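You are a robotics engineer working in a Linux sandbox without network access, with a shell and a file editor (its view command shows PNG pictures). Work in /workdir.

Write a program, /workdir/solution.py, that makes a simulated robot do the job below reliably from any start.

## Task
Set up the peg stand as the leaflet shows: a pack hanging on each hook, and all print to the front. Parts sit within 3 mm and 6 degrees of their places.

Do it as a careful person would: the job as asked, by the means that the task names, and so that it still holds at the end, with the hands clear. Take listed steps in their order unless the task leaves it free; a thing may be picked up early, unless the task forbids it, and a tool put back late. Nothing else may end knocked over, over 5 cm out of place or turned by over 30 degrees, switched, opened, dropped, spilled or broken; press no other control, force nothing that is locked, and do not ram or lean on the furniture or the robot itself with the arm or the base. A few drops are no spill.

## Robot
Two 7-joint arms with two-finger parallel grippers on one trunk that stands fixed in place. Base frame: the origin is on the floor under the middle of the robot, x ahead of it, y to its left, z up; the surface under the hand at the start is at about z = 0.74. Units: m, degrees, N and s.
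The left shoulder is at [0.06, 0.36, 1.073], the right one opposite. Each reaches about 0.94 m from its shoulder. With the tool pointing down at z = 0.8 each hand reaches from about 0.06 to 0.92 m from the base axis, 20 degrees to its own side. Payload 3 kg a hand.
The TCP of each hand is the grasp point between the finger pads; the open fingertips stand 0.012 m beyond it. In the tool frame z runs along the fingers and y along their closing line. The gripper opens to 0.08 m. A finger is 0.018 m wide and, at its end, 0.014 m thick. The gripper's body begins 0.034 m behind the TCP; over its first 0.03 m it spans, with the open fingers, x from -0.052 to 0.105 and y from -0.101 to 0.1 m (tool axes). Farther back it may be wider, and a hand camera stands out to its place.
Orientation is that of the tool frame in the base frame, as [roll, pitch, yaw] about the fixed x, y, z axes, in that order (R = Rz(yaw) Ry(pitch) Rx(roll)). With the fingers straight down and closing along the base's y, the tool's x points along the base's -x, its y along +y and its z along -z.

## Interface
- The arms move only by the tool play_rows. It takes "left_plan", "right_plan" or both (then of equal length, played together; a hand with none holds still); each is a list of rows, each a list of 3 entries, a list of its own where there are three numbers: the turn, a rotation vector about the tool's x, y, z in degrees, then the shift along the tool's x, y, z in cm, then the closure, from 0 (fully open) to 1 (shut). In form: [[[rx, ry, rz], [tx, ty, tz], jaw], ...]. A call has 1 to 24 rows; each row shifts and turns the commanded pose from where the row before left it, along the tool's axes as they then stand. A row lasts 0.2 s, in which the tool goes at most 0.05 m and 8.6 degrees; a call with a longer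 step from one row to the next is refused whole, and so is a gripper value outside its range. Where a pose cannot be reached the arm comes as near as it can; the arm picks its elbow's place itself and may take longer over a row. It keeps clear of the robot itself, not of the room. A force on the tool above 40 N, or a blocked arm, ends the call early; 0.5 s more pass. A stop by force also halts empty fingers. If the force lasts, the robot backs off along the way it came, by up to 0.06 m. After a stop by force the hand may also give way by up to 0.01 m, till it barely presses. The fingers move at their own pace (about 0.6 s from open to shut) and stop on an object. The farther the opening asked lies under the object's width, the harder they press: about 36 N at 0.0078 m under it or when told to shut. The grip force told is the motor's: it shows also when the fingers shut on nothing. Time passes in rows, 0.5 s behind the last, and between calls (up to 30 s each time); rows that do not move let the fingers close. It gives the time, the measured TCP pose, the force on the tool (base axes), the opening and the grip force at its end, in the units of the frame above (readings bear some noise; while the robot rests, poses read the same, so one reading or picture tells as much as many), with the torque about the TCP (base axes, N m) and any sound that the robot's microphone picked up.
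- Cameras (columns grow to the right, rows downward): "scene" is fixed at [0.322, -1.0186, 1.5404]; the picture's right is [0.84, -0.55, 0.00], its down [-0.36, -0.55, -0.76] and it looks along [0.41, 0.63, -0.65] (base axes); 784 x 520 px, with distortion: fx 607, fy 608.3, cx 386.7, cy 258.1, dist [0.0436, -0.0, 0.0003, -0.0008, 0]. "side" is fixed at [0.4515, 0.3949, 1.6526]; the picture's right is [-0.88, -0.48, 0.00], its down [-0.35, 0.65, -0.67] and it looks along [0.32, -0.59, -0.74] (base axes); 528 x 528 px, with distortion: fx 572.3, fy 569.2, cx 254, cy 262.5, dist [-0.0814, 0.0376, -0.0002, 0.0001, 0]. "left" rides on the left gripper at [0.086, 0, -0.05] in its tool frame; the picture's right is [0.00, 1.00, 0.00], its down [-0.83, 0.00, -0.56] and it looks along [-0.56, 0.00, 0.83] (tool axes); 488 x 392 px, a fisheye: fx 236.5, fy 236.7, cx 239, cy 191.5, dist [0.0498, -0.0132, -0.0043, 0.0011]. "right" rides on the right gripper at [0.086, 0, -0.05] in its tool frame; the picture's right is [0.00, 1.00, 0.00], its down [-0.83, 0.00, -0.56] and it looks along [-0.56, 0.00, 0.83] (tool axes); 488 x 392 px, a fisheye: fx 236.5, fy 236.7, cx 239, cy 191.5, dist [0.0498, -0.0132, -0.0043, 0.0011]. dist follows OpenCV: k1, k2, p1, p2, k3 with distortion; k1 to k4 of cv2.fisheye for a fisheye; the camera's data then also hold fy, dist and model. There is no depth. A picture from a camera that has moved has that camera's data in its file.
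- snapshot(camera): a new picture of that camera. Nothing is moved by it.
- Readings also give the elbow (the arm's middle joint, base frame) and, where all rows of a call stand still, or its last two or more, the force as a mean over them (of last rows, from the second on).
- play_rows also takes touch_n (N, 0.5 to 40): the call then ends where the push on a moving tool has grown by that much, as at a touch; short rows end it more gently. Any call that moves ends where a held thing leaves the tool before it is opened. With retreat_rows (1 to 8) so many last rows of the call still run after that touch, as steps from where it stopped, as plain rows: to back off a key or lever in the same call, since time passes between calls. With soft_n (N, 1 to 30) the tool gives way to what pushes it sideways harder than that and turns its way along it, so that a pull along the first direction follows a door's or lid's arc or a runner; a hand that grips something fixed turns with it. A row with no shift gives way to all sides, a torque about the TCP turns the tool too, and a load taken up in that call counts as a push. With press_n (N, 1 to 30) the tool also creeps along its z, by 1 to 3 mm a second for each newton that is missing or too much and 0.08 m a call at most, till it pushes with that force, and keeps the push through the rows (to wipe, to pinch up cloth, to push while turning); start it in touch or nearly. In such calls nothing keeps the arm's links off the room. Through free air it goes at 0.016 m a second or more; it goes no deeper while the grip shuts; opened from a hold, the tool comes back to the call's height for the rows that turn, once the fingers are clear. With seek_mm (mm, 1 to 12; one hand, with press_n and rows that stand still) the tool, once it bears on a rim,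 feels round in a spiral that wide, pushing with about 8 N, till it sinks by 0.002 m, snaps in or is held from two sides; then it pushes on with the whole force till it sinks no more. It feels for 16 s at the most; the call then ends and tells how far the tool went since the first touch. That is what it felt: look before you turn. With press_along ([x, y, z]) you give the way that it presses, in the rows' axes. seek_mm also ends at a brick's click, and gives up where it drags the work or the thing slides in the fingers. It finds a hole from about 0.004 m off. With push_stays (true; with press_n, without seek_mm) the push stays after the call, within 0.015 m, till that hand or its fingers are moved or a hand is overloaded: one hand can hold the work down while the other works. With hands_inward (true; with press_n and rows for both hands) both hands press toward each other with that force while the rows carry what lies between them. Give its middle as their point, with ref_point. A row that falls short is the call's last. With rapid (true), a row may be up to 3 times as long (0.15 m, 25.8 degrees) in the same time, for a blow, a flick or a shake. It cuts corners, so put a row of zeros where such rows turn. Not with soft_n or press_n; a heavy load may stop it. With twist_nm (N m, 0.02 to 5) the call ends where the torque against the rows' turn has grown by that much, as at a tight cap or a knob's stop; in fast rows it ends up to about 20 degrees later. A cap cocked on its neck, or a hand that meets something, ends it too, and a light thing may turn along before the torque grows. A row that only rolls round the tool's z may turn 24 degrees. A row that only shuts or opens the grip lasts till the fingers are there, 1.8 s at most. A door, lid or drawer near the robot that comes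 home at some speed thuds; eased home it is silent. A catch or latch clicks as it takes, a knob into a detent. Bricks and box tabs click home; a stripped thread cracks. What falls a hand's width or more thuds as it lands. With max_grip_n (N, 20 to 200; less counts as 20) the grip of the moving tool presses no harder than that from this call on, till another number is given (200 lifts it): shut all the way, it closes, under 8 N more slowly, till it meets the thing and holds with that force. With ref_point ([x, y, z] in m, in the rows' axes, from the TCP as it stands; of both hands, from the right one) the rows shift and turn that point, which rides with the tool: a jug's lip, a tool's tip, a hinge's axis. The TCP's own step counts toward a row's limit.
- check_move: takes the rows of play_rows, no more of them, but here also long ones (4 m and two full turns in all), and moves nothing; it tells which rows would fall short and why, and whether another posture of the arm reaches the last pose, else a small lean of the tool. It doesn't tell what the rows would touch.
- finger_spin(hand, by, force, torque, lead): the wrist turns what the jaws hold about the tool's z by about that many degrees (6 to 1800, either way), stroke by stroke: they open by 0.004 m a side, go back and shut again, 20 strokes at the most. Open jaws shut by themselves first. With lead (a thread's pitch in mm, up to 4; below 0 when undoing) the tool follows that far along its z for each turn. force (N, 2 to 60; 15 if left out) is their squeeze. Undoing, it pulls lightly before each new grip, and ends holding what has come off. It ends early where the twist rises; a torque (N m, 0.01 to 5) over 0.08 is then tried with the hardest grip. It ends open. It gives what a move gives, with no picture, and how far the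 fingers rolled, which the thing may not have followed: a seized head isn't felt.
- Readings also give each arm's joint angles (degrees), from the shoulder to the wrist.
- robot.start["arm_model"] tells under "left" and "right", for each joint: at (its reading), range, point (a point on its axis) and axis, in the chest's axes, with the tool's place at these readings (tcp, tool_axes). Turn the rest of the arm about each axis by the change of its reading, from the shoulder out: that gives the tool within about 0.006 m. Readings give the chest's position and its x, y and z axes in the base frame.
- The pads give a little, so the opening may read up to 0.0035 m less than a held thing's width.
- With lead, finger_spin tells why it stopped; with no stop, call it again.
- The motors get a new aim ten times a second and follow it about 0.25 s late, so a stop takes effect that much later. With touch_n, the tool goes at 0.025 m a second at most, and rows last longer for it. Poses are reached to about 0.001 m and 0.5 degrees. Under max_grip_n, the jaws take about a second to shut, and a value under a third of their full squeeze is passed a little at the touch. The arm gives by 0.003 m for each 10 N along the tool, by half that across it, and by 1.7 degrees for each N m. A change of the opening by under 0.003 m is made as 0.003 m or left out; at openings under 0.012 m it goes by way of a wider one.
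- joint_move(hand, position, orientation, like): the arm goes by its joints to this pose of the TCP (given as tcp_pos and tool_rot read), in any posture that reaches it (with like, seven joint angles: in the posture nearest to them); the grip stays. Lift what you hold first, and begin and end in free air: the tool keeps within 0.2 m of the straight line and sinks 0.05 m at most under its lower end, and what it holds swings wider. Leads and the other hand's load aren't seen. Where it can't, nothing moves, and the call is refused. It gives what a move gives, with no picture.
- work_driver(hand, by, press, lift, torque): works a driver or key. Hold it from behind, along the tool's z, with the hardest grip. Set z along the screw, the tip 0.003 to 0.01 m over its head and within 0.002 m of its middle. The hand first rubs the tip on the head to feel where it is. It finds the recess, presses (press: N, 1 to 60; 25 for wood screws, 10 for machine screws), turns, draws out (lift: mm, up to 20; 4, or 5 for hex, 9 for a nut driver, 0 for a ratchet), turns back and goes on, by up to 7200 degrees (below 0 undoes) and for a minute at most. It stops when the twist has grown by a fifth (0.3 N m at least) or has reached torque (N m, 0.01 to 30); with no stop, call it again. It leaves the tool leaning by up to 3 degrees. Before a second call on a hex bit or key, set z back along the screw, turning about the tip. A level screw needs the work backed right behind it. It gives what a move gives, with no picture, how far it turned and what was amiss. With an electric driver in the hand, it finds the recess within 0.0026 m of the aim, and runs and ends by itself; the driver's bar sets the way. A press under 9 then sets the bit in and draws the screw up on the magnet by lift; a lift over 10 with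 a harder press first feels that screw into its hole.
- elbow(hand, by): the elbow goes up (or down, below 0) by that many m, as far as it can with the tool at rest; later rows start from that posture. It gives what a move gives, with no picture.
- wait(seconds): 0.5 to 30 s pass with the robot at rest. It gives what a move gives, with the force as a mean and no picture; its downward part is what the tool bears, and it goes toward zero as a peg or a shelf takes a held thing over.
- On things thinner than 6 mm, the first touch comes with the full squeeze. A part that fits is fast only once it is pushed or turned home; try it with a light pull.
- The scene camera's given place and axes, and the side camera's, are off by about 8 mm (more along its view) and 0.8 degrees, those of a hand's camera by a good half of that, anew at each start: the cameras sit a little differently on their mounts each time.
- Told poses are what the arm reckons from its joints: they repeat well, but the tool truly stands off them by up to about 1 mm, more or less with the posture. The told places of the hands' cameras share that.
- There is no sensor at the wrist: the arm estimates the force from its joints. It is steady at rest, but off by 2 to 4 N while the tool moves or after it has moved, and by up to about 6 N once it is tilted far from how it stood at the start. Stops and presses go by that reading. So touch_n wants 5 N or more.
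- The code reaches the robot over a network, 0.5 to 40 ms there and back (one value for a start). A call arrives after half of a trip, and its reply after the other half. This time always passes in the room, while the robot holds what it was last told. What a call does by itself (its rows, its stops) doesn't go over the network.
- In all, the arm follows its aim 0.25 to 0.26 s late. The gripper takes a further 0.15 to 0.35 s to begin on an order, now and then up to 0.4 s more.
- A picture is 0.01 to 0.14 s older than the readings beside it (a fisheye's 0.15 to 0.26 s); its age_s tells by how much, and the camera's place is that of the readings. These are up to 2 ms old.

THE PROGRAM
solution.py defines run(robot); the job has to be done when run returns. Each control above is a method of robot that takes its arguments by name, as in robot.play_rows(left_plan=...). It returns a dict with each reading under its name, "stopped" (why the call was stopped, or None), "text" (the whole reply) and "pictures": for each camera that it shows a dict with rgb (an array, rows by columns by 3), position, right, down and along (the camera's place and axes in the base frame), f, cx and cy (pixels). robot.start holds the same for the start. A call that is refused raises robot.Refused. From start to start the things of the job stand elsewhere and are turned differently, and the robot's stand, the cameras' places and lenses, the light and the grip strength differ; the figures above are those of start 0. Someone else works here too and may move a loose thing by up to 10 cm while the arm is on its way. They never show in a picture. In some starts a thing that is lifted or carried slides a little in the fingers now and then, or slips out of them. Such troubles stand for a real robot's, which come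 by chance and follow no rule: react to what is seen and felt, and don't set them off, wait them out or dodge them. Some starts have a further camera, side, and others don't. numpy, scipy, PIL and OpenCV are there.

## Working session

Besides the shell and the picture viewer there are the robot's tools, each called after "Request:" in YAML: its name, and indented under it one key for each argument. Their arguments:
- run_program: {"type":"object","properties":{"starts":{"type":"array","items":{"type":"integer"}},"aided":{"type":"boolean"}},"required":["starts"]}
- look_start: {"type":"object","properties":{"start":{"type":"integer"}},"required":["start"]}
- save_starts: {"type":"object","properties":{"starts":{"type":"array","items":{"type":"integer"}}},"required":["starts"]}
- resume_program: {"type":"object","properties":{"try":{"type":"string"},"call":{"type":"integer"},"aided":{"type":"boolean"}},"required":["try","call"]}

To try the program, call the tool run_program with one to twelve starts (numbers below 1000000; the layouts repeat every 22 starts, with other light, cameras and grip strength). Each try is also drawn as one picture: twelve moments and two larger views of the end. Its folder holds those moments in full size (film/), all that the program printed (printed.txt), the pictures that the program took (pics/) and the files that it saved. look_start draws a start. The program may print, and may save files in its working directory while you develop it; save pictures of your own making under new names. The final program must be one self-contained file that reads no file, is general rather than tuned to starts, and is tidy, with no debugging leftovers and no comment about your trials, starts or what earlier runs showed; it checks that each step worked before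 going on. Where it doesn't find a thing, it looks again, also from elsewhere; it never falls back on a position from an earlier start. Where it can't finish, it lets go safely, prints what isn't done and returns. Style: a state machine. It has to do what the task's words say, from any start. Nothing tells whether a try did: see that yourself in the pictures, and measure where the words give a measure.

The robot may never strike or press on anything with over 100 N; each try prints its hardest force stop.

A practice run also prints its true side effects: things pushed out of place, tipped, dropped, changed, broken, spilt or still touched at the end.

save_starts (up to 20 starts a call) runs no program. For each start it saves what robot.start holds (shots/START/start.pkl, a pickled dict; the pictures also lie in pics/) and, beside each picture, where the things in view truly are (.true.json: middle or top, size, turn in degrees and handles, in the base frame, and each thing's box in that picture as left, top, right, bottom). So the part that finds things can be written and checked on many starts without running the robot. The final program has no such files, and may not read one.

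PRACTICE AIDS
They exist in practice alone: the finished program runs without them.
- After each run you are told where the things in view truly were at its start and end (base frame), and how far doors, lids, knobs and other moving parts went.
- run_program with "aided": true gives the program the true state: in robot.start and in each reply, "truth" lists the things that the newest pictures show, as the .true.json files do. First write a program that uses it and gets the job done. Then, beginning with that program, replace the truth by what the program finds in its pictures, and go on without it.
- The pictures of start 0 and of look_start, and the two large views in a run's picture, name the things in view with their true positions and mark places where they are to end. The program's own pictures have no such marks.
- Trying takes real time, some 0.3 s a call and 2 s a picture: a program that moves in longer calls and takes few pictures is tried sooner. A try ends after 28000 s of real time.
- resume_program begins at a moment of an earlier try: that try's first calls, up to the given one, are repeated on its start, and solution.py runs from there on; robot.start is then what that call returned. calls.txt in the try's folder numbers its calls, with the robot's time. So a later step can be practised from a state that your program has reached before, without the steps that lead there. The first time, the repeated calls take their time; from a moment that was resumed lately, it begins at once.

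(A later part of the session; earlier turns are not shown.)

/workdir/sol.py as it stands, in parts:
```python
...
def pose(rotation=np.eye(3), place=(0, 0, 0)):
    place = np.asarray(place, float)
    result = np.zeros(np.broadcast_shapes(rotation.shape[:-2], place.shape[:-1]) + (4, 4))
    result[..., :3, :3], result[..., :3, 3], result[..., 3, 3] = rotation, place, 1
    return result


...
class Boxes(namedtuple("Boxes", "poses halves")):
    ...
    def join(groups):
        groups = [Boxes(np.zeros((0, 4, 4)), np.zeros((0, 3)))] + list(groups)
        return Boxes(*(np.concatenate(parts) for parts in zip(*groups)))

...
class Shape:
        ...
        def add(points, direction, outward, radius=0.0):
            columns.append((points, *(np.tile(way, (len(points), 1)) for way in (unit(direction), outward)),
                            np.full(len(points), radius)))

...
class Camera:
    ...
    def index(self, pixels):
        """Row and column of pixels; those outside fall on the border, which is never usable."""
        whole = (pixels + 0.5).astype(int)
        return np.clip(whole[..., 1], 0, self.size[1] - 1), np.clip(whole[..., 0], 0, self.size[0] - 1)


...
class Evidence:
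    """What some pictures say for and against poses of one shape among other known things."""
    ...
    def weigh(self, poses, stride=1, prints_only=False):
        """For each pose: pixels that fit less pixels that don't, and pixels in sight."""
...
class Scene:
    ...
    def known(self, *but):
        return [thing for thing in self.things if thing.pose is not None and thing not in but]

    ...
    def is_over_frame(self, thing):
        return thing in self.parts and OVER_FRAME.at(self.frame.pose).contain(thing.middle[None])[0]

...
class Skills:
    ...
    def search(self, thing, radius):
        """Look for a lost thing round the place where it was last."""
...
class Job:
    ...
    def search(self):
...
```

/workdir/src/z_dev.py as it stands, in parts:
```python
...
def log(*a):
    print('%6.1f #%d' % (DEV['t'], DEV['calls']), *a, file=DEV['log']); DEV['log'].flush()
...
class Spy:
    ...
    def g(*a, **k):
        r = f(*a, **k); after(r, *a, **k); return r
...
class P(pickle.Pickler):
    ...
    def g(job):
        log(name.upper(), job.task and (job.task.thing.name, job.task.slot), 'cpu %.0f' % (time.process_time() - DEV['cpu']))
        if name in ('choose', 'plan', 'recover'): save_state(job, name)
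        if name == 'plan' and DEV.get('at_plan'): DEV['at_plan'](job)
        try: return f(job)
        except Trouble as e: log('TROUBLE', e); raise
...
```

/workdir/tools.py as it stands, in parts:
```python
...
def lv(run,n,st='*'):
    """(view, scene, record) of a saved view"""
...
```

```bash
cd /workdir && cat > t_flip.py <<'EOF'
from tools import *
import sol as S, re
rows=[]
for run in map(int,sys.argv[1].split(',')):
  for f in sorted(glob.glob('runs/%03d_start*/log.txt'%run)):
    st=f.split('start')[1].split('/')[0]; seen=set(); out={'header':[], 'pack':[]}
    for l in open(f):
        m=re.search(r'follow (header|\w+ pack) \[([\d, ]+)\] True',l)
        if not m or m.group(0) in seen: continue
        seen.add(m.group(0)); ns=[int(k) for k in m.group(2).split(',')]
        if len(ns)>3: continue
        got=[lv(run,n,st) for n in ns]; k=int(np.argmax(ns)); sc,d=got[k][1:]
        th=next(t for t in sc.things if t.name==m.group(1)); i=sc.things.index(th)
        if th.pose is None or not (d['held'][i] or sc.is_over_frame(th)): continue
        ev=S.Evidence(th.shape,[g[0] for g in got],sc.known(th),sc.table)
        s,n=ev.weigh(th.pose@th.shape.flips,prints_only=True)
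        j=1+s[1:].argmax(); out['header' if th is sc.header else 'pack'].append((s[j]-s[0],n[0],j))
    h=out['header']; p=out['pack']
    print(run,st,'H',' '.join('%.2f/%dk'%(a/(n+1),n/1e3) for a,n,j in h),'| P worst',' '.join('%.2f/%d'%(a/(n+1),n) for a,n,j in sorted(p,key=lambda q:-(q[0]-.05*q[1]))[:2]),flush=True)
EOF
timeout 560 python3 t_flip.py 28,25,24 | cut -c1-260
```

```text
28 82 H -0.16/10k -0.16/10k 0.00/31k -0.00/25k -0.00/53k -0.01/62k -0.01/62k 0.04/2k 0.06/2k 0.04/2k 0.05/2k 0.04/1k 0.04/2k 0.10/23k | P worst 0.07/2094 -0.06/1663
28 92 H -0.10/2k -0.10/2k -0.11/2k -0.10/2k -0.10/2k -0.10/2k -0.11/24k | P worst -0.23/495 -0.16/1514
25 62 H -0.17/10k -0.16/10k -0.12/2k -0.12/2k -0.11/2k -0.09/2k -0.11/2k -0.14/18k -0.15/22k | P worst 0.00/0 -0.99/118
25 63 H -0.16/5k -0.16/5k -0.09/2k -0.09/2k -0.05/2k -0.06/2k -0.05/2k -0.05/2k -0.05/2k -0.12/24k | P worst -0.01/985 0.01/2348
25 64 H -0.03/5k -0.05/5k -0.18/10k -0.16/10k -0.17/10k -0.07/2k -0.10/2k -0.09/2k -0.08/2k -0.07/2k -0.11/24k | P worst -0.99/121 -0.27/1913
25 65 H  | P worst 
25 66 H -0.09/3k -0.10/3k -0.08/3k -0.10/3k -0.09/3k -0.11/3k -0.14/15k -0.11/23k | P worst -1.83/450 -1.82/474
25 67 H -0.15/5k -0.16/5k -0.08/2k -0.08/2k -0.08/2k -0.08/2k -0.09/2k -0.06/2k -0.05/2k -0.12/24k | P worst 0.08/1505 -0.10/249
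25 68 H -0.12/2k -0.10/2k -0.09/2k -0.08/2k -0.08/2k -0.12/22k | P worst 6.91/13 0.00/0
25 69 H -0.09/5k -0.15/5k -0.15/9k -0.14/9k -0.11/2k -0.12/2k -0.09/2k -0.10/2k -0.09/2k -0.10/25k | P worst -0.24/2078 -0.37/2103
25 70 H -0.07/1k -0.05/1k -0.06/1k -0.04/1k -0.05/1k -0.10/23k | P worst 0.05/1585 -0.17/1980
25 71 H -0.16/5k -0.16/5k -0.11/2k -0.12/2k -0.09/2k -0.09/2k -0.10/2k -0.09/2k -0.14/22k | P worst 0.18/773 -0.94/176
25 72 H -0.07/5k -0.07/5k -0.17/10k -0.15/5k -0.16/5k -0.10/2k -0.10/2k -0.10/2k -0.09/2k -0.08/2k -0.12/24k | P worst -0.69/1571 -0.59/2258
25 73 H -0.19/10k -0.18/10k -0.07/2k -0.07/2k -0.08/2k -0.07/2k -0.07/2k -0.09/6k -0.13/25k | P worst -0.08/1035 -0.35/607
24 45 H -0.13/6k -0.12/6k -0.09/2k -0.09/2k -0.07/2k -0.06/2k -0.08/2k -0.04/2k -0.05/2k -0.12/17k | P worst -0.01/1381 -0.38/1925
24 46 H -0.08/3k -0.09/3k -0.08/3k -0.09/3k -0.08/3k -0.09/3k -0.08/3k -0.09/3k -0.09/3k -0.09/3k -0.10/3k -0.09/3k -0.08/3k -0.11/25k | P worst 0.06/1860 -0.84/1678
24 48 H -0.10/3k -0.09/3k -0.09/3k -0.10/3k -0.07/3k -0.08/3k -0.07/3k -0.12/24k | P worst -0.97/76 -0.05/1505
24 49 H -0.15/10k -0.16/10k -0.08/3k -0.09/3k -0.08/3k -0.10/2k -0.09/2k -0.10/23k | P worst 0.05/951 -0.04/403
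24 54 H -0.16/5k -0.16/5k -0.12/2k -0.11/2k -0.11/2k -0.11/2k -0.12/2k -0.11/2k -0.10/25k | P worst -1.68/593 -0.39/2460
24 55 H -0.14/10k -0.13/10k -0.09/2k -0.10/2k -0.10/2k -0.10/2k -0.10/2k -0.08/2k -0.11/22k | P worst 0.00/0 -0.06/248
24 56 H -0.14/10k -0.16/10k -0.08/2k -0.08/2k -0.06/2k -0.06/2k -0.07/2k -0.06/2k -0.05/2k -0.08/25k | P worst -0.18/1911 -0.20/1912
24 57 H -0.14/5k -0.13/5k -0.07/2k -0.06/2k -0.04/2k -0.05/2k -0.05/2k -0.04/2k -0.10/24k | P worst -0.21/1399 -0.36/2115
24 58 H -0.16/5k -0.16/5k -0.12/2k -0.12/2k -0.12/2k -0.12/2k -0.12/2k -0.10/2k -0.09/2k -0.08/2k -0.10/25k | P worst -0.70/1507 -0.47/2411
24 59 H -0.09/3k -0.10/3k -0.07/3k -0.08/3k -0.08/3k -0.10/23k -0.08/11k | P worst 0.04/1292 -0.42/685
24 60 H -0.15/5k -0.15/5k -0.07/2k -0.06/2k -0.07/2k -0.06/2k -0.07/2k -0.13/24k | P worst 0.06/1925 -0.42/2499
24 61 H -0.04/5k -0.15/5k -0.15/5k -0.17/5k -0.06/2k -0.06/2k -0.05/2k -0.04/2k -0.04/2k -0.11/24k | P worst 0.13/1862 -0.50/2187
```

```bash
cd /workdir && diff <(cat bak/src_ctx9/[a-h]_*.py) <(cat src/[a-h]_*.py) | grep -v "^---" | cut -c1-170 | head -330
```

```text
97,100d96
< def heading(frame):
<     return math.atan2(frame[1, 0], frame[0, 0]) / DEG
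< 
< 
175c171,172
<     def __init__(self, parts, prints=(), rods=(), rod_colour=None, rests=(np.eye(4),), flips=(), spacing=2.0, points=500):
>     def __init__(self, parts, prints=(), rods=(), rod_colour=None, rests=(np.eye(4),), flips=(),
>                  spacing=2.0, points=500):
284c281,282
<     [(box(9.7, 22.6, (0, 78.2)), colour), (box(1.1, 22.6, (78.2, 86.4)), colour), (box(1.1, 22.6, (HOLE_TOP, PACK_HEIGHT)), colour)]
>     [(box(9.7, 22.6, (0, 78.2)), colour), (box(1.1, 22.6, (78.2, 86.4)), colour),
>      (box(1.1, 22.6, (HOLE_TOP, PACK_HEIGHT)), colour)]
296c294,295
<             [(box((-3, -1.9), HEADER_HALF, (0, HEADER_HEIGHT), base), "pink"), (box((-3, -1.9), 114, (39, 60), base), "title")])
>             [(box((-3, -1.9), HEADER_HALF, (0, HEADER_HEIGHT), base), "pink"),
>              (box((-3, -1.9), 114, (39, 60), base), "title")])
307,308c306,307
< LEAFLET = Shape([(box((0, 3), 210, (0, 300), shift(0, 0, 4) @ about(Y, 30)), "paper"), (box((0, 190), 210, (0, 3)), None)],
<                 spacing=8, points=900)
> LEAFLET = Shape([(box((0, 3), 210, (0, 300), shift(0, 0, 4) @ about(Y, 30)), "paper"),
>                  (box((0, 190), 210, (0, 3)), None)], spacing=8, points=900)
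461c460,461
<         return clear & self.usable[self.index(pixels)] & (abs(pixels - self.centre) < 0.45 * np.array(self.size)).all(-1)
>         inside = (abs(pixels - self.centre) < 0.45 * np.array(self.size)).all(-1)
>         return clear & inside & self.usable[self.index(pixels)]
584,586c584,586
<             trials = nudged(poses[:, None], steps, pivots)
<             scores = self.weigh(trials.reshape(-1, 4, 4), stride)[0].reshape(len(poses), tries)
<             poses = trials[np.arange(len(poses)), scores.argmax(1)]
>             variants = nudged(poses[:, None], steps, pivots)
>             scores = self.weigh(variants.reshape(-1, 4, 4), stride)[0].reshape(len(poses), tries)
>             poses = variants[np.arange(len(poses)), scores.argmax(1)]
671c671,672
<     thin a thing. With calibrate the camera's mount is fitted too. Returns for each thing the share of its edge points that were met.
>     thin a thing. With calibrate the camera's mount is fitted too. Returns for each thing the
>     share of its edge points that were met.
690c691,692
<             points, gains, thickening, error, weight = edge_errors(view, thing, Boxes.join([solids, view.robot_parts]), radius)
>             in_the_way = Boxes.join([solids, view.robot_parts])
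>             points, gains, thickening, error, weight = edge_errors(view, thing, in_the_way, radius)
754a757,762
> def centred(shape, turns, places):
>     """The shape in each of those turns with its middle at each of those places."""
>     middles = transform(turns, shape.middle[None])[:, 0]
>     return np.concatenate([moved(turns, place - middles) for place in places])
> 
> 
759c767,768
<     return np.array([moved(turned, [x, y, floor] - middles) for x, y, _ in places for floor in floors]).reshape(-1, 4, 4)
>     poses = [moved(turned, [x, y, floor] - middles) for x, y, _ in places for floor in floors]
>     return np.array(poses).reshape(-1, 4, 4)
802c811,812
<         for angle, point, axis, cross in zip((joints - self.zero).T[..., None, None], self.points, self.axes, self.cross):
>         angles = (joints - self.zero).T[..., None, None]
>         for angle, point, axis, cross in zip(angles, self.points, self.axes, self.cross):
836c846,847
<             joints[:, 6] = (joints[:, 6] - self.limits[6].mean() + math.pi) % (2 * math.pi) + self.limits[6].mean() - math.pi
>             lowest_roll = self.limits[6].mean() - math.pi
>             joints[:, 6] = lowest_roll + (joints[:, 6] - lowest_roll) % (2 * math.pi)
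839,841c850,853
<         strain = (ramp(spare_reach, 0.03, 0) + ramp(spare_reach, 0.008, 0) + ramp(spare_turn, 25, 5) + 0.7 * ramp(joints[:, 5] / DEG, 20, 0)
<                   + 0.7 * ramp(abs(joints[:, 4]) / DEG, 60, 120))
<         return joints, np.where((length(error) < 0.5 * MM) & (spare_reach > 1.5 * MM) & (spare_turn > 5), strain, np.inf)
>         strain = (ramp(spare_reach, 0.03, 0) + ramp(spare_reach, 0.008, 0) + ramp(spare_turn, 25, 5)
>                   + 0.7 * ramp(joints[:, 5] / DEG, 20, 0) + 0.7 * ramp(abs(joints[:, 4]) / DEG, 60, 120))
>         is_reached = (length(error) < 0.5 * MM) & (spare_reach > 1.5 * MM) & (spare_turn > 5)
>         return joints, np.where(is_reached, strain, np.inf)
860c872,873
<         self.kinematics = Kinematics(start["arm_model"][side], pose(np.array(start["chest axes"]).T, start["chest position"]))
>         chest = pose(np.array(start["chest axes"]).T, start["chest position"])
>         self.kinematics = Kinematics(start["arm_model"][side], chest)
871d883
<         self.force = np.array(reply[self.side + "_contact_force"])
895c907
<         """How far the held thing may have moved (mm, degrees): it slides between the pads, mostly down, and turns there."""
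>         """How far the held thing may have moved (mm, degrees): it slides, mostly down, and turns between the pads."""
897c909,910
<         slides = [np.r_[(Z - closing * closing[2]) * down * MM, 0, 0, 0], np.r_[np.cross(Z, closing) * aside * MM, 0, 0, 0],
>         slides = [np.r_[(Z - closing * closing[2]) * down * MM, 0, 0, 0],
>                   np.r_[np.cross(Z, closing) * aside * MM, 0, 0, 0],
976c989,990
<             if self._play([self._still_row()] * 4 + rows[first:first + 20], press_n=force, press_along=(-self.pose[2, :3]).tolist()):
>             down = (-self.pose[2, :3]).tolist()
>             if self._play([self._still_row()] * 4 + rows[first:first + 20], press_n=force, press_along=down):
994,995c1008,1009
<             self.read(self.robot.joint_move(hand=self.side, position=self.pose[:3, 3].tolist(), orientation=angles.tolist(),
<                                             like=(joints / DEG).tolist()))
>             self.read(self.robot.joint_move(hand=self.side, position=self.pose[:3, 3].tolist(),
>                                             orientation=angles.tolist(), like=(joints / DEG).tolist()))
1003c1017,1018
<         return View(self.camera, picture["rgb"], self.pose, Boxes.join([finger_boxes(self.width).at(self.pose), self.other.solid]))
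>         robot_parts = Boxes.join([finger_boxes(self.width).at(self.pose), self.other.solid])
>         return View(self.camera, picture["rgb"], self.pose, robot_parts)
1060c1075
<         return next((hook for hook in self.hooks if is_near(hook, self.hook_place(slot), 3, 6) and not hook.carrier), None)
>         return next((hook for hook in self.hooks if is_placed(hook, self.hook_place(slot))), None)
1107c1122
<             trials = [(thing.carrier.clamped(start), thing.carrier.slack(), 0.3)]
>             variants = [(thing.carrier.clamped(start), thing.carrier.slack(), 0.3)]
1109c1124
<             trials = [(self.settled(thing), STILL, 0.15)] + [(start, FREE, 0)] * (thing in self.parts)
>             variants = [(self.settled(thing), STILL, 0.15)] + [(start, FREE, 0)] * (thing in self.parts)
1111c1126
<         for thing.pose, freedom, bonus in trials:
>         for thing.pose, freedom, bonus in variants:
1205c1220,1221
<                 seats += [self.frame.pose @ shift(0, y, BAR_TOP + z) for y in np.arange(-119, 120, 8.5) for z in (0, 8, 17)]
>                 seats += [self.frame.pose @ shift(0, y, BAR_TOP + z)
>                           for y in np.arange(-119, 120, 8.5) for z in (0, 8, 17)]
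1218c1234
<         places = np.concatenate([evidence.peaks(self.table.layers(np.array(heights)), count) for heights, count in bands])
>         places = np.concatenate([evidence.peaks(self.table.layers(heights), count) for heights, count in bands])
1226,1227c1242,1243
<             anyhow = np.concatenate([moved(turns, place - transform(turns, shape.middle[None])[:, 0]) for place in places])
<             best = max(best, self._refine(thing, evidence, anyhow, spread_of(reach, reach, 10, 10)), key=lambda fit: fit.merit)
>             tumbled = self._refine(thing, evidence, centred(shape, turns, places), spread_of(reach, reach, 10, 10))
>             best = max(best, tumbled, key=lambda fit: fit.merit)
1237c1253
<             if any(is_near(thing, place, 3, 6) for place in vacant) and self.follow(thing, views, STILL):
>             if any(is_placed(thing, place) for place in vacant) and self.follow(thing, views, STILL):
1267a1284,1288
> def is_placed(thing, place):
>     """Whether a thing sits free at a place, as closely as the task asks."""
>     return is_near(thing, place, 3, 6) and not thing.carrier
> 
> 
1308,1309c1329,1332
<     by_half_tab = [(place + np.sign(tilt) * aside * -Y, tilt) for place, tilt in by_tab if abs(tilt) > 25 for aside in (4, 8)]
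<     off_its_back = [(cornered(height, tilt, Y)[0] - ahead * X, tilt) for height in (4.5, 9.5) for tilt, ahead in ((-60, 3), (-68, 1))]
>     by_half_tab = [(place + np.sign(tilt) * aside * -Y, tilt)
>                    for place, tilt in by_tab if abs(tilt) > 25 for aside in (4, 8)]
>     off_its_back = [(cornered(height, tilt, Y)[0] - ahead * X, tilt)
>                     for height in (4.5, 9.5) for tilt, ahead in ((-60, 3), (-68, 1))]
1321c1344,1345
<     broad = [leaning(x * np.sign(tilt), 0, z, tilt, 7, Y) for tilt in (0, 7, -7, 15, -15, -22, 30, -30, -38, 45, -45, 60, -60, 75, -75)
>     broad = [leaning(x * np.sign(tilt), 0, z, tilt, 7, Y)
>              for tilt in (0, 7, -7, 15, -15, -22, 30, -30, -38, 45, -45, 60, -60, 75, -75)
1325c1349,1350
<     narrow = [leaning(0, -y * np.sign(tilt), z, tilt, 7, X) for tilt in (0, 22, -22, 45, -45, 65, -65, 90, -90, 115, -115, 140, -140)
>     narrow = [leaning(0, -y * np.sign(tilt), z, tilt, 7, X)
>               for tilt in (0, 22, -22, 45, -45, 65, -65, 90, -90, 115, -115, 140, -140)
1339c1364,1365
<     return ([grasp._replace(cost=grasp.cost + 8 * abs(grasp.pose[1, 3]) + (not seen)) for grasp, seen in zip(pinches, faces_middle)]
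>     return ([grasp._replace(cost=grasp.cost + 8 * abs(grasp.pose[1, 3]) + (not seen))
>              for grasp, seen in zip(pinches, faces_middle)]
1349c1375,1376
<     turns = np.array([tool((0, 0, 0), yaw, tilt) for yaw in range(0, 360, 15) for tilt in (-55, -45, -30, -15, 0, 15, 26, 34, 44, 55)])
>     turns = np.array([tool((0, 0, 0), yaw, tilt)
>                       for yaw in range(0, 360, 15) for tilt in (-55, -45, -30, -15, 0, 15, 26, 34, 44, 55)])
1445c1472,1473
<         return [Site("posts", lifted(scene.header_place() @ about(Y, -pitch), 22, 38), 0.4 * pitch) for pitch in (0, 1, 2)]
>         return [Site("posts", lifted(scene.header_place() @ about(Y, -pitch), 22, 38), 0.4 * pitch)
>                 for pitch in (0, 1, 2)]
1496,1498c1524,1525
<         turns = about(Z, [0]) if upright else np.array([
<             about(Z, yaw) @ about(Y, pitch) @ about(X, roll)
<             for yaw in (0, 90, 180, 270) for pitch, roll in [(p, 0) for p in range(0, 360, 45)] + [(0, r) for r in (45, 90, -45, -90)]])
>         tilts = np.concatenate([about(Y, np.arange(0, 360, 45)), about(X, [45, 90, -45, -90])])
>         turns = about(Z, [0]) if upright else np.concatenate([about(Z, yaw) @ tilts for yaw in (0, 90, 180, 270)])
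1500c1527
<         poses = np.concatenate([moved(turns, place - transform(turns, thing.shape.middle[None])[:, 0]) for place in places])
>         poses = centred(thing.shape, turns, places)
1502c1529,1530
<         return [Site("hand-over", [frame], 3 * (frame[2, 3] - TABLE_Z) + 0.5 * (1 - frame[2, 2])) for frame in poses[roomy]]
>         return [Site("hand-over", [frame], 3 * (frame[2, 3] - TABLE_Z) + 0.5 * (1 - frame[2, 2]))
>                 for frame in poses[roomy]]
1513c1541
<         which = np.tile(np.arange(len(grasps)), len(sites))
>         openings = np.tile([grasp.opening for grasp in grasps], len(sites))
1516,1520c1544,1549
<         cost = np.where(arm.kinematics.may_reach(hands).all(1) & (tilt < STEEPEST), 0.3 * (tilt / 45) ** 2 + ramp(tilt, 60, STEEPEST)
<                         + 0.6 * (1 + sight), np.inf)
<         for opening in {grasp.opening for grasp in grasps}:
<             for part, wanted, least, weight in ((finger_boxes(opening), 0.006, 0.5 * MM, 0.4), (HAND_BODY, 0.02, -2 * MM, 1.2)):
<                 live = np.nonzero(np.isfinite(cost) & (np.array([grasp.opening for grasp in grasps])[which] == opening))[0]
>         cost = np.where(arm.kinematics.may_reach(hands).all(1) & (tilt < STEEPEST),
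>                         0.3 * (tilt / 45) ** 2 + ramp(tilt, 60, STEEPEST) + 0.6 * (1 + sight), np.inf)
>         for opening in set(openings):
>             for part, wanted, least, weight in ((finger_boxes(opening), 0.006, 0.5 * MM, 0.4),
>                                                 (HAND_BODY, 0.02, -2 * MM, 1.2)):
>                 live = np.nonzero(np.isfinite(cost) & (openings == opening))[0]
1531c1560
<                 cost += 2 * ((length(hands[:, 0, :3, 3] - hand[:3, 3]) < 0.02) & (angle_between(hands[:, 0], hand) < 18))
>                 cost += 2 * (length(hands[:, 0, :3, 3] - hand[:3, 3]) < 0.02) * (angle_between(hands[:, 0], hand) < 18)
1541c1570,1571
<         costs = np.hstack([self.costs(arm, sites, self.grasps[thing.shape], self.scene.obstacles(thing)) for arm in self.arms])
>         obstacles = self.scene.obstacles(thing)
>         costs = np.hstack([self.costs(arm, sites, self.grasps[thing.shape], obstacles) for arm in self.arms])
1555c1585,1586
<         poses = np.array([hand_boxes(other.opening).at(backed(other.pose, back)).poses for other in grasps for back in (0, 0.03)])
>         poses = np.array([hand_boxes(other.opening).at(backed(other.pose, back)).poses
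>                           for other in grasps for back in (0, 0.03)])
1565c1596,1597
<             forearms.append(wrists + np.multiply.outer([0, 0.1, 0.2, 0.3], unit(arm.kinematics.shoulder + 0.15 * Z - wrists)))
>             to_elbow = unit(arm.kinematics.shoulder + 0.15 * Z - wrists)
>             forearms.append(wrists + np.multiply.outer([0, 0.1, 0.2, 0.3], to_elbow))
1612c1644,1645
<             options += [(cost + grasp.cost, Step(site, arm, grasp)) for cost, grasp in zip(costs, grasps) if np.isfinite(cost)]
>             options += [(cost + grasp.cost, Step(site, arm, grasp))
>                         for cost, grasp in zip(costs, grasps) if np.isfinite(cost)]
1651c1684,1688
<         """Where the grasp can be changed: the plain ways, or the further ones. A hook that fell from a hand-over would bounce far."""
>         """Where the grasp can be changed: the plain ways, or the further ones.
> 
>         A hook is handed over only as a last resort, since from that height it may bounce off the table.
>         """
>         rests = thing.shape.rests
1653c1690
<             return self.set_downs(thing, thing.shape.rests[:1]) if plain else self.set_downs(thing, thing.shape.rests[1:], 1)
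>             return self.set_downs(thing, rests[:1]) if plain else self.set_downs(thing, rests[1:], 1)
1659c1696
<         return self.set_downs(thing, thing.shape.rests[2:], 1 if plain else 4)
>         return self.set_downs(thing, rests[2:], 1 if plain else 4)
1665,1666c1702,1704
<             arrivals = sorted(((cost + costs[arm][g], arm.side, g, arm, steps) for (arm, g), (cost, steps) in reached.items()
<                                if np.isfinite(costs[arm][g])), key=lambda arrival: arrival[:3])
>             arrivals = sorted(((cost + costs[arm][g], arm.side, g, arm, steps)
>                                for (arm, g), (cost, steps) in reached.items() if np.isfinite(costs[arm][g])),
>                               key=lambda arrival: arrival[:3])
1691c1729
<         """Lists of corners between two places: short ones first, then random ones. A load stays low, in case it falls."""
>         """Lists of corners between two places, short ones first. A load stays low, so that it can't fall far."""
1716c1754,1755
<         ends_turn = turn_vector(np.array([start, goal]) @ inverse(kinematics.forward(np.array([arm.joints, end_joints]))[0]))
>         reckoned = kinematics.forward(np.array([arm.joints, end_joints]))[0]
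>         ends_turn = turn_vector(np.array([start, goal]) @ inverse(reckoned))
1732c1771,1772
<             if self.keeps_gap(parts.at(hands).clearance(obstacles), 0.018, from_ends) and self.stays_over_table(arm, hands):
>             hand_gaps = parts.at(hands).clearance(obstacles)
>             if self.keeps_gap(hand_gaps, 0.018, from_ends) and self.stays_over_table(arm, hands):
1734,1735c1774,1775
<                 if ((np.isfinite(strain) | (from_ends.min(0) < 0.03)).all()
<                         and self.keeps_gap(kinematics.limbs(joints).clearance(self.scene.obstacles(arm.held)), 0, from_ends)):
>                 arm_gaps = kinematics.limbs(joints).clearance(self.scene.obstacles(arm.held))
>                 if (np.isfinite(strain) | (from_ends.min(0) < 0.03)).all() and self.keeps_gap(arm_gaps, 0, from_ends):
1784,1785c1824,1825
< HEADER_SIDESTEPS = [(0, 0), (0.4, 0), (-0.4, 0), (0, 0.6), (0, -0.6), (0.8, 0.3), (-0.8, -0.3), (0.4, -0.9), (-0.4, 0.9),
<                     (1.3, 0), (-1.3, 0), (0, 0)]
> HEADER_SIDESTEPS = [(0, 0), (0.4, 0), (-0.4, 0), (0, 0.6), (0, -0.6), (0.8, 0.3), (-0.8, -0.3), (0.4, -0.9),
>                     (-0.4, 0.9), (1.3, 0), (-1.3, 0), (0, 0)]
1845c1885
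<         """Search the pictures for what is missing. What shows only dimly is looked at from close by, and sought anew."""
>         """Search the pictures for what is missing. What shows only dimly is sought anew from close by."""
1849c1889,1890
<             while thing.pose is not None and thing.is_dim and all(length(thing.middle - spot) > 0.03 for spot in visited):
>             while (thing.pose is not None and thing.is_dim
>                    and all(length(thing.middle - spot) > 0.03 for spot in visited)):
2134c2175,2176
<             scene.measure({thing: FREE / 3 for thing in things if thing.pose is not None} | {scene.frame: SURE}, views, 3)
>             found = {thing: FREE / 3 for thing in things if thing.pose is not None}
>             scene.measure(found | {scene.frame: SURE}, views, 3)
2148c2190,2207
< State = Enum("State", "SURVEY CHOOSE SEARCH PLAN PICK HAND_OVER DRAG PUT LAY_ASIDE CHECK REVIEW RECOVER GIVE_UP FINISH DONE")
> class State(Enum):
>     SURVEY = "look over the whole table"
>     CHOOSE = "take up the first open task"
>     SEARCH = "look for a thing that has gone"
>     PLAN = "find the next step towards the thing's place"
>     PICK = "take the thing"
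>     HAND_OVER = "pass it to the other hand"
>     DRAG = "slide it to where it can be taken"
>     PUT = "put it in its place, or down for a new grasp"
>     LAY_ASIDE = "lay it on the table as it is held"
>     CHECK = "see that it stayed where it was put"
>     REVIEW = "measure the whole stand"
>     RECOVER = "draw back and look again after a trouble"
>     GIVE_UP = "lay down what is held"
>     FINISH = "report, and take the hands away"
>     DONE = "return"
> 
> 
2150a2210
> STATE_FOR_SITE = {"origin": State.PICK, "hand-over": State.HAND_OVER, "drag": State.DRAG}
2171c2231
<             except (Trouble, self.robot.Refused) as trouble:
>             except Exception as trouble:  # a failed step, a refused call or a fit that broke down
2192c2252
<         hung = [is_near(pack, scene.pack_place(slot), 3, 6) and not pack.carrier for slot, pack in enumerate(scene.packs)]
>         hung = [is_placed(pack, scene.pack_place(slot)) for slot, pack in enumerate(scene.packs)]
2200c2260
<         if scene.header.carrier or not is_near(scene.header, scene.header_place(), 3, 6):
>         if not is_placed(scene.header, scene.header_place()):
2241c2301,2302
<         steps = self.planner.route(thing, self.planner.goals(*self.task), last_resort=self.counts["laid aside", self.task] >= 2)
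>         last_resort = self.counts["laid aside", self.task] >= 2
>         steps = self.planner.route(thing, self.planner.goals(*self.task), last_resort)
2250c2311
<         return {"origin": State.PICK, "hand-over": State.HAND_OVER, "drag": State.DRAG}.get(self.step.site.kind, State.PUT)
>         return STATE_FOR_SITE.get(self.step.site.kind, State.PUT)
```

```bash
cd /workdir && ls && wc -l src/*.py && cat src/d_arm.py
```

```text
bak
build.sh
ed.py
ev.sh
geo.py
lg.sh
old
pics
runs
sf.sh
shots
sm.sh
sol.py
solution.py
src
start0
t_drop.py
t_fall.py
t_fall2.py
t_fall3.py
t_fall4.py
t_find.py
t_flip.py
t_hold.py
t_hookfit.py
t_ik.py
t_met.py
t_plan.py
t_r82.py
t_r82b.py
t_r82c.py
t_r82d.py
t_r92.py
t_r92b.py
t_shapefit.py
t_survey.py
tmp
tools.py
v1.py
   152 src/a_geometry.py
   200 src/b_shapes.py
   416 src/c_vision.py
   250 src/d_arm.py
   268 src/e_scene.py
   525 src/f_planner.py
   374 src/g_skills.py
   197 src/h_main.py
    80 src/x_base.py
    34 src/x_inject.py
    25 src/x_survey.py
    42 src/x_t1.py
    34 src/x_t2.py
    52 src/x_t3.py
    20 src/x_t4.py
    12 src/x_t5.py
   145 src/z_dev.py
  2826 total


# ---------------------------------------------------------------- arms

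class Trouble(Exception):
    """A step didn't go as planned."""


class FellShort(Trouble):
    """The arm didn't get to a pose."""


DOWN = pose(np.diag([-1.0, 1.0, -1.0]))
FULL_OPENING = 0.08
WRIST_TO_TCP = 0.207


def tool(place, yaw=0, tilt=0):
    """The hand pointing down, its fingers swung by tilt towards the direction yaw."""
    return moved(about(Z, yaw) @ about(Y, -tilt) @ DOWN, np.array(place, float))


def backed(hand, distance):
    return hand @ pose(place=[0, 0, -distance])


class Kinematics:
    """The arm's joints, for telling beforehand which poses it reaches with ease."""

    def __init__(self, model, chest):
        self.zero, self.limits = np.array(model["at"]) * DEG, np.array(model["range"]) * DEG
        self.points = transform(chest, np.array(model["point"]))
        self.axes = unit(np.array(model["axis"]) @ chest[:3, :3].T)
        self.hand = chest @ pose(turn(turn_vector(np.array(model["tool_axes"]).T)), model["tcp"])
        self.shoulder = self.points[0]
        self.span = length(self.points[3] - self.shoulder) + length(self.points[5] - self.points[3])
        self.cross = np.cross(np.eye(3), self.axes[:, None])

    def forward(self, joints):
        """The hand's poses, and a point on and the direction of each joint's axis."""
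        rotation, place = np.tile(np.eye(3), (len(joints), 1, 1)), np.zeros((len(joints), 3))
        points, axes = [], []
        angles = (joints - self.zero).T[..., None, None]
        for angle, point, axis, cross in zip(angles, self.points, self.axes, self.cross):
            points.append(rotation @ point + place)
            axes.append(rotation @ axis)
            rotation = rotation @ (np.eye(3) + np.sin(angle) * cross + (1 - np.cos(angle)) * cross @ cross)
            place = points[-1] - rotation @ point
        return pose(rotation, place) @ self.hand, np.stack(points, 1), np.stack(axes, 1)

    def may_reach(self, hands):
        return length(hands[..., :3, 3] - WRIST_TO_TCP * hands[..., :3, 2] - self.shoulder) < self.span + 0.09

    def _first_guess(self, hands):
        wrist = hands[:, :3, 3] - WRIST_TO_TCP * hands[:, :3, 2] - self.shoulder
        joints = np.tile(np.array([0, 15, 0, 100, 0, 65, 0]) * DEG, (len(hands), 1))
        joints[:, 0] = np.arctan2(wrist[:, 1], wrist[:, 0])
        guess, _, axes = self.forward(joints)
        upright = turn(swing(hands[:, :3, 2], guess[:, :3, 2])) @ hands[:, :3, :3]
        joints[:, 6] = (turn_vector(upright @ np.swapaxes(guess[:, :3, :3], 1, 2)) * axes[:, 6]).sum(1)
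        return joints

    def solve(self, hands, seeds=None):
        """Joint angles with the elbow up, and how awkward each pose is (infinite: out of reach)."""
        joints = self._first_guess(hands) if seeds is None else seeds.copy()
        freedom = np.array([1, 1, 0.3, 1, 1, 1, 1])
        for _ in range(26):
            now, points, axes = self.forward(joints)
            error = np.hstack([hands[:, :3, 3] - now[:, :3, 3], 0.3 * turn_vector(hands @ inverse(now))])
            columns = np.concatenate([np.cross(axes, now[:, None, :3, 3] - points), 0.3 * axes], -1) * freedom[:, None]
            damping = 0.2 * np.minimum(length(error), 0.08) + 1e-5
            normal = np.swapaxes(columns, 1, 2) @ columns + np.eye(6) * damping[:, None, None]
            step = (columns @ np.linalg.solve(normal, error[..., None]))[..., 0] * freedom
            joints += step / np.maximum(abs(step).max(1, keepdims=True) / 0.4, 1)
            joints[:, :6] = np.clip(joints[:, :6], self.limits[:6, 0], self.limits[:6, 1])
            joints[:, 3] = np.maximum(joints[:, 3], 24 * DEG)
        if seeds is None:
            lowest_roll = self.limits[6].mean() - math.pi
            joints[:, 6] = lowest_roll + (joints[:, 6] - lowest_roll) % (2 * math.pi)
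        spare_reach = self.span - length(points[:, 5] - self.shoulder)
        spare_turn = np.minimum(joints - self.limits[:, 0], self.limits[:, 1] - joints).min(1) / DEG
        strain = (ramp(spare_reach, 0.03, 0) + ramp(spare_reach, 0.008, 0) + ramp(spare_turn, 25, 5)
                  + 0.7 * ramp(joints[:, 5] / DEG, 20, 0) + 0.7 * ramp(abs(joints[:, 4]) / DEG, 60, 120))
        is_reached = (length(error) < 0.5 * MM) & (spare_reach > 1.5 * MM) & (spare_turn > 5)
        return joints, np.where(is_reached, strain, np.inf)

    def limbs(self, joints):
        """Boxes round the forearm and the wrist."""
        _, points, axes = self.forward(joints)
        wrist, across = points[:, 5], axes[:, 5]
        offset = points[:, 6] - wrist
        offset = unit(offset - (offset * axes[:, 6]).sum(1, keepdims=True) * axes[:, 6])
        frames = [pose(np.stack([way, across, np.cross(way, across)], -1), wrist + way * ahead)
                  for way, ahead in ((axes[:, 4], -0.16), (offset, 0.044))]
        return Boxes(np.stack(frames, 1), np.array([[0.21, 0.1, 0.055], [0.09, 0.06, 0.06]]))


class Arm:
    """One arm: its readings, its moves, its camera and what it holds."""

    def __init__(self, robot, side):
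        start = robot.start
        self.robot, self.side = robot, side
        chest = pose(np.array(start["chest axes"]).T, start["chest position"])
        self.kinematics = Kinematics(start["arm_model"][side], chest)
        self.held = self.grasp = self.grip = None
        self.camera = self.other = None
        self.read(start)
        self.aim, self.closure = self.pose, 0.0

    def read(self, reply):
        rotation = Rotation.from_euler("xyz", reply[self.side + "_tool_rot"], degrees=True).as_matrix()
        self.pose = pose(rotation, reply[self.side + "_tcp_pos"])
        self.joints = np.array(reply[self.side + "_joint angles"]) * DEG
        self.width = reply[self.side + "_gripper_width"]
        if self.held:
            self.held.pose = self.pose @ self.grip

    @property
    def solid(self):
        limbs = self.kinematics.limbs(self.joints[None])
        return Boxes.join([hand_boxes(self.width).at(self.pose), Boxes(limbs.poses[0], limbs.halves)])

    def hold(self, thing):
        """Note that the thing, where it is now, rides with this hand."""
        self.held, self.grip, thing.carrier = thing, inverse(self.pose) @ thing.pose, self

    def clamped(self, frame):
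        """The nearest pose of the held thing that lies flat between the pads."""
        meant, closing, tcp = frame @ self.grasp.pose, self.pose[:3, 1], self.pose[:3, 3]
        flat = nudged(frame, np.r_[0, 0, 0, swing(meant[:3, 1], closing)], tcp)
        return moved(flat, closing * (closing @ (tcp - (flat @ self.grasp.pose)[:3, 3])))

    def may_hold(self, frame):
        """Whether the held thing can have slid to this pose."""
        return length((frame @ inverse(self.grip))[:3, 3] - self.pose[:3, 3]) < 15 * MM

    def slack(self, down=4, aside=0, pivot=3):
        """How far the held thing may have moved (mm, degrees): it slides, mostly down, and turns between the pads."""
        closing, lever = self.pose[:3, 1], self.held.middle - self.pose[:3, 3]
        slides = [np.r_[(Z - closing * closing[2]) * down * MM, 0, 0, 0],
                  np.r_[np.cross(Z, closing) * aside * MM, 0, 0, 0],
                  np.r_[np.cross(closing, lever), closing] * pivot * DEG]
        return np.linalg.cholesky(sum(np.outer(slide, slide) for slide in slides) + spread_of(0.4, 0.4, 0.3, 0.3) ** 2)

    def carrying(self, thing_poses):
        """The hand's poses that put the held thing at those poses."""
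        return thing_poses @ inverse(self.grip)

    def _play(self, rows, **options):
        reply = self.robot.play_rows(**{self.side + "_plan": rows}, **options)
        self.read(reply)
        if reply["stopped"]:
            self.aim = self.pose
        if self.held and ("left the tool" in (reply["stopped"] or "") or self.width < self.grasp.least_width):
            thing = self.held
            self.let_go()
            if not thing.carrier:
                thing.lose()
            raise Trouble(f"the {thing.name} slipped out of the fingers")
        return reply["stopped"]

    def _still_row(self):
        return [[0, 0, 0], [0, 0, 0], self.closure]

    def _rows(self, hands, step, corners):
        rows, last = [], self.aim
        for hand in hands:
            rotation, offset = turn_vector(inverse(last) @ hand), hand[:3, 3] - last[:3, 3]
            count = math.ceil(max(length(offset) / step, length(rotation) / min(8 * DEG, 5 * step), 1e-6))
            for k in range(count):
                axes = last[:3, :3] @ turn(rotation * k / count)
                rows.append([(rotation / count / DEG).tolist(), (offset @ axes / count * 100).tolist(), self.closure])
            if corners:
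                rows.append(self._still_row())
            last = hand
        return rows

    def _arrive(self, goal):
        """Later rows start from the goal, unless the arm fell short of it."""
        is_reached = length(goal[:3, 3] - self.pose[:3, 3]) < 8 * MM and angle_between(goal, self.pose) < 5
        self.aim = goal if is_reached else self.pose

    def feel(self, hands, step=0.004, touch=8):
        """Go slowly through these poses till a touch; tell whether there was one."""
        rows = self._rows(hands, step, corners=False)
        for first in range(0, len(rows), 24):
            if self._play(rows[first:first + 24], touch_n=touch):
                return True
        self._arrive(hands[-1])
        return False

    def push(self, hands, step=0.01, corners=True):
        """Go through these poses, also against a light contact."""
        rows = self._rows(hands, step, corners)
        for first in range(0, len(rows), 24):
            stopped = self._play(rows[first:first + 24])
            if stopped:
                raise Trouble(f"the {self.side} arm was stopped: {stopped}")
        self._arrive(hands[-1])

    def move(self, hands, step=0.01, corners=True):
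        """Go through these poses in free air, and see that the last one is reached."""
        goal = hands[-1]
        for _ in range(3):
            self.push(hands, step, corners)
            error = self.pose[:3, 3] - goal[:3, 3]
            if length(error) < 2 * MM and angle_between(self.pose, goal) < 0.8:
                self.aim = nudged(goal, 0.35 * np.r_[error, turn_vector(self.pose @ inverse(goal))], goal[:3, 3])
                return
            self.aim, hands = self.pose, [goal]
            if length(error) > 0.03 or angle_between(self.pose, goal) > 10:
                break
        if length(error) > 4 * MM or angle_between(self.pose, goal) > 2:
            raise FellShort(f"the {self.side} arm fell short of a pose")

    def wipe(self, offset, force):
        """Slide the fingertips by a level offset while they press down."""
        rows = self._rows([moved(self.aim, offset)], 0.004, corners=False)
        for first in range(0, len(rows), 20):
            down = (-self.pose[2, :3]).tolist()
            if self._play([self._still_row()] * 4 + rows[first:first + 20], press_n=force, press_along=down):
                break
        self.aim = self.pose

    def jaws(self, width, **options):
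        self.closure = float(np.clip(1 - width / FULL_OPENING, 0, 1))
        self._play([self._still_row()] * 3, **options)

    def let_go(self):
        thing, self.held = self.held, None
        thing.carrier = self.other if self.other.held is thing else None
        self.jaws(self.grasp.opening)

    def straighten(self):
        """Bring the elbow back over the arm where it has swung far round. The hand must be in free air."""
        if abs(self.joints[2]) > 40 * DEG:
            (joints,), _ = self.kinematics.solve(self.pose[None])
            angles = Rotation.from_matrix(self.pose[:3, :3]).as_euler("xyz", degrees=True)
            self.read(self.robot.joint_move(hand=self.side, position=self.pose[:3, 3].tolist(),
                                            orientation=angles.tolist(), like=(joints / DEG).tolist()))
            self.aim = self.pose

    def look(self):
        """A picture from the hand's camera, once the hand has come to rest."""
        self._play([self._still_row()])
        picture = self.robot.snapshot(camera=self.side)["pictures"][self.side]
        self.camera = self.camera or Camera(picture, self.pose)
        robot_parts = Boxes.join([finger_boxes(self.width).at(self.pose), self.other.solid])
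        return View(self.camera, picture["rgb"], self.pose, robot_parts)
```

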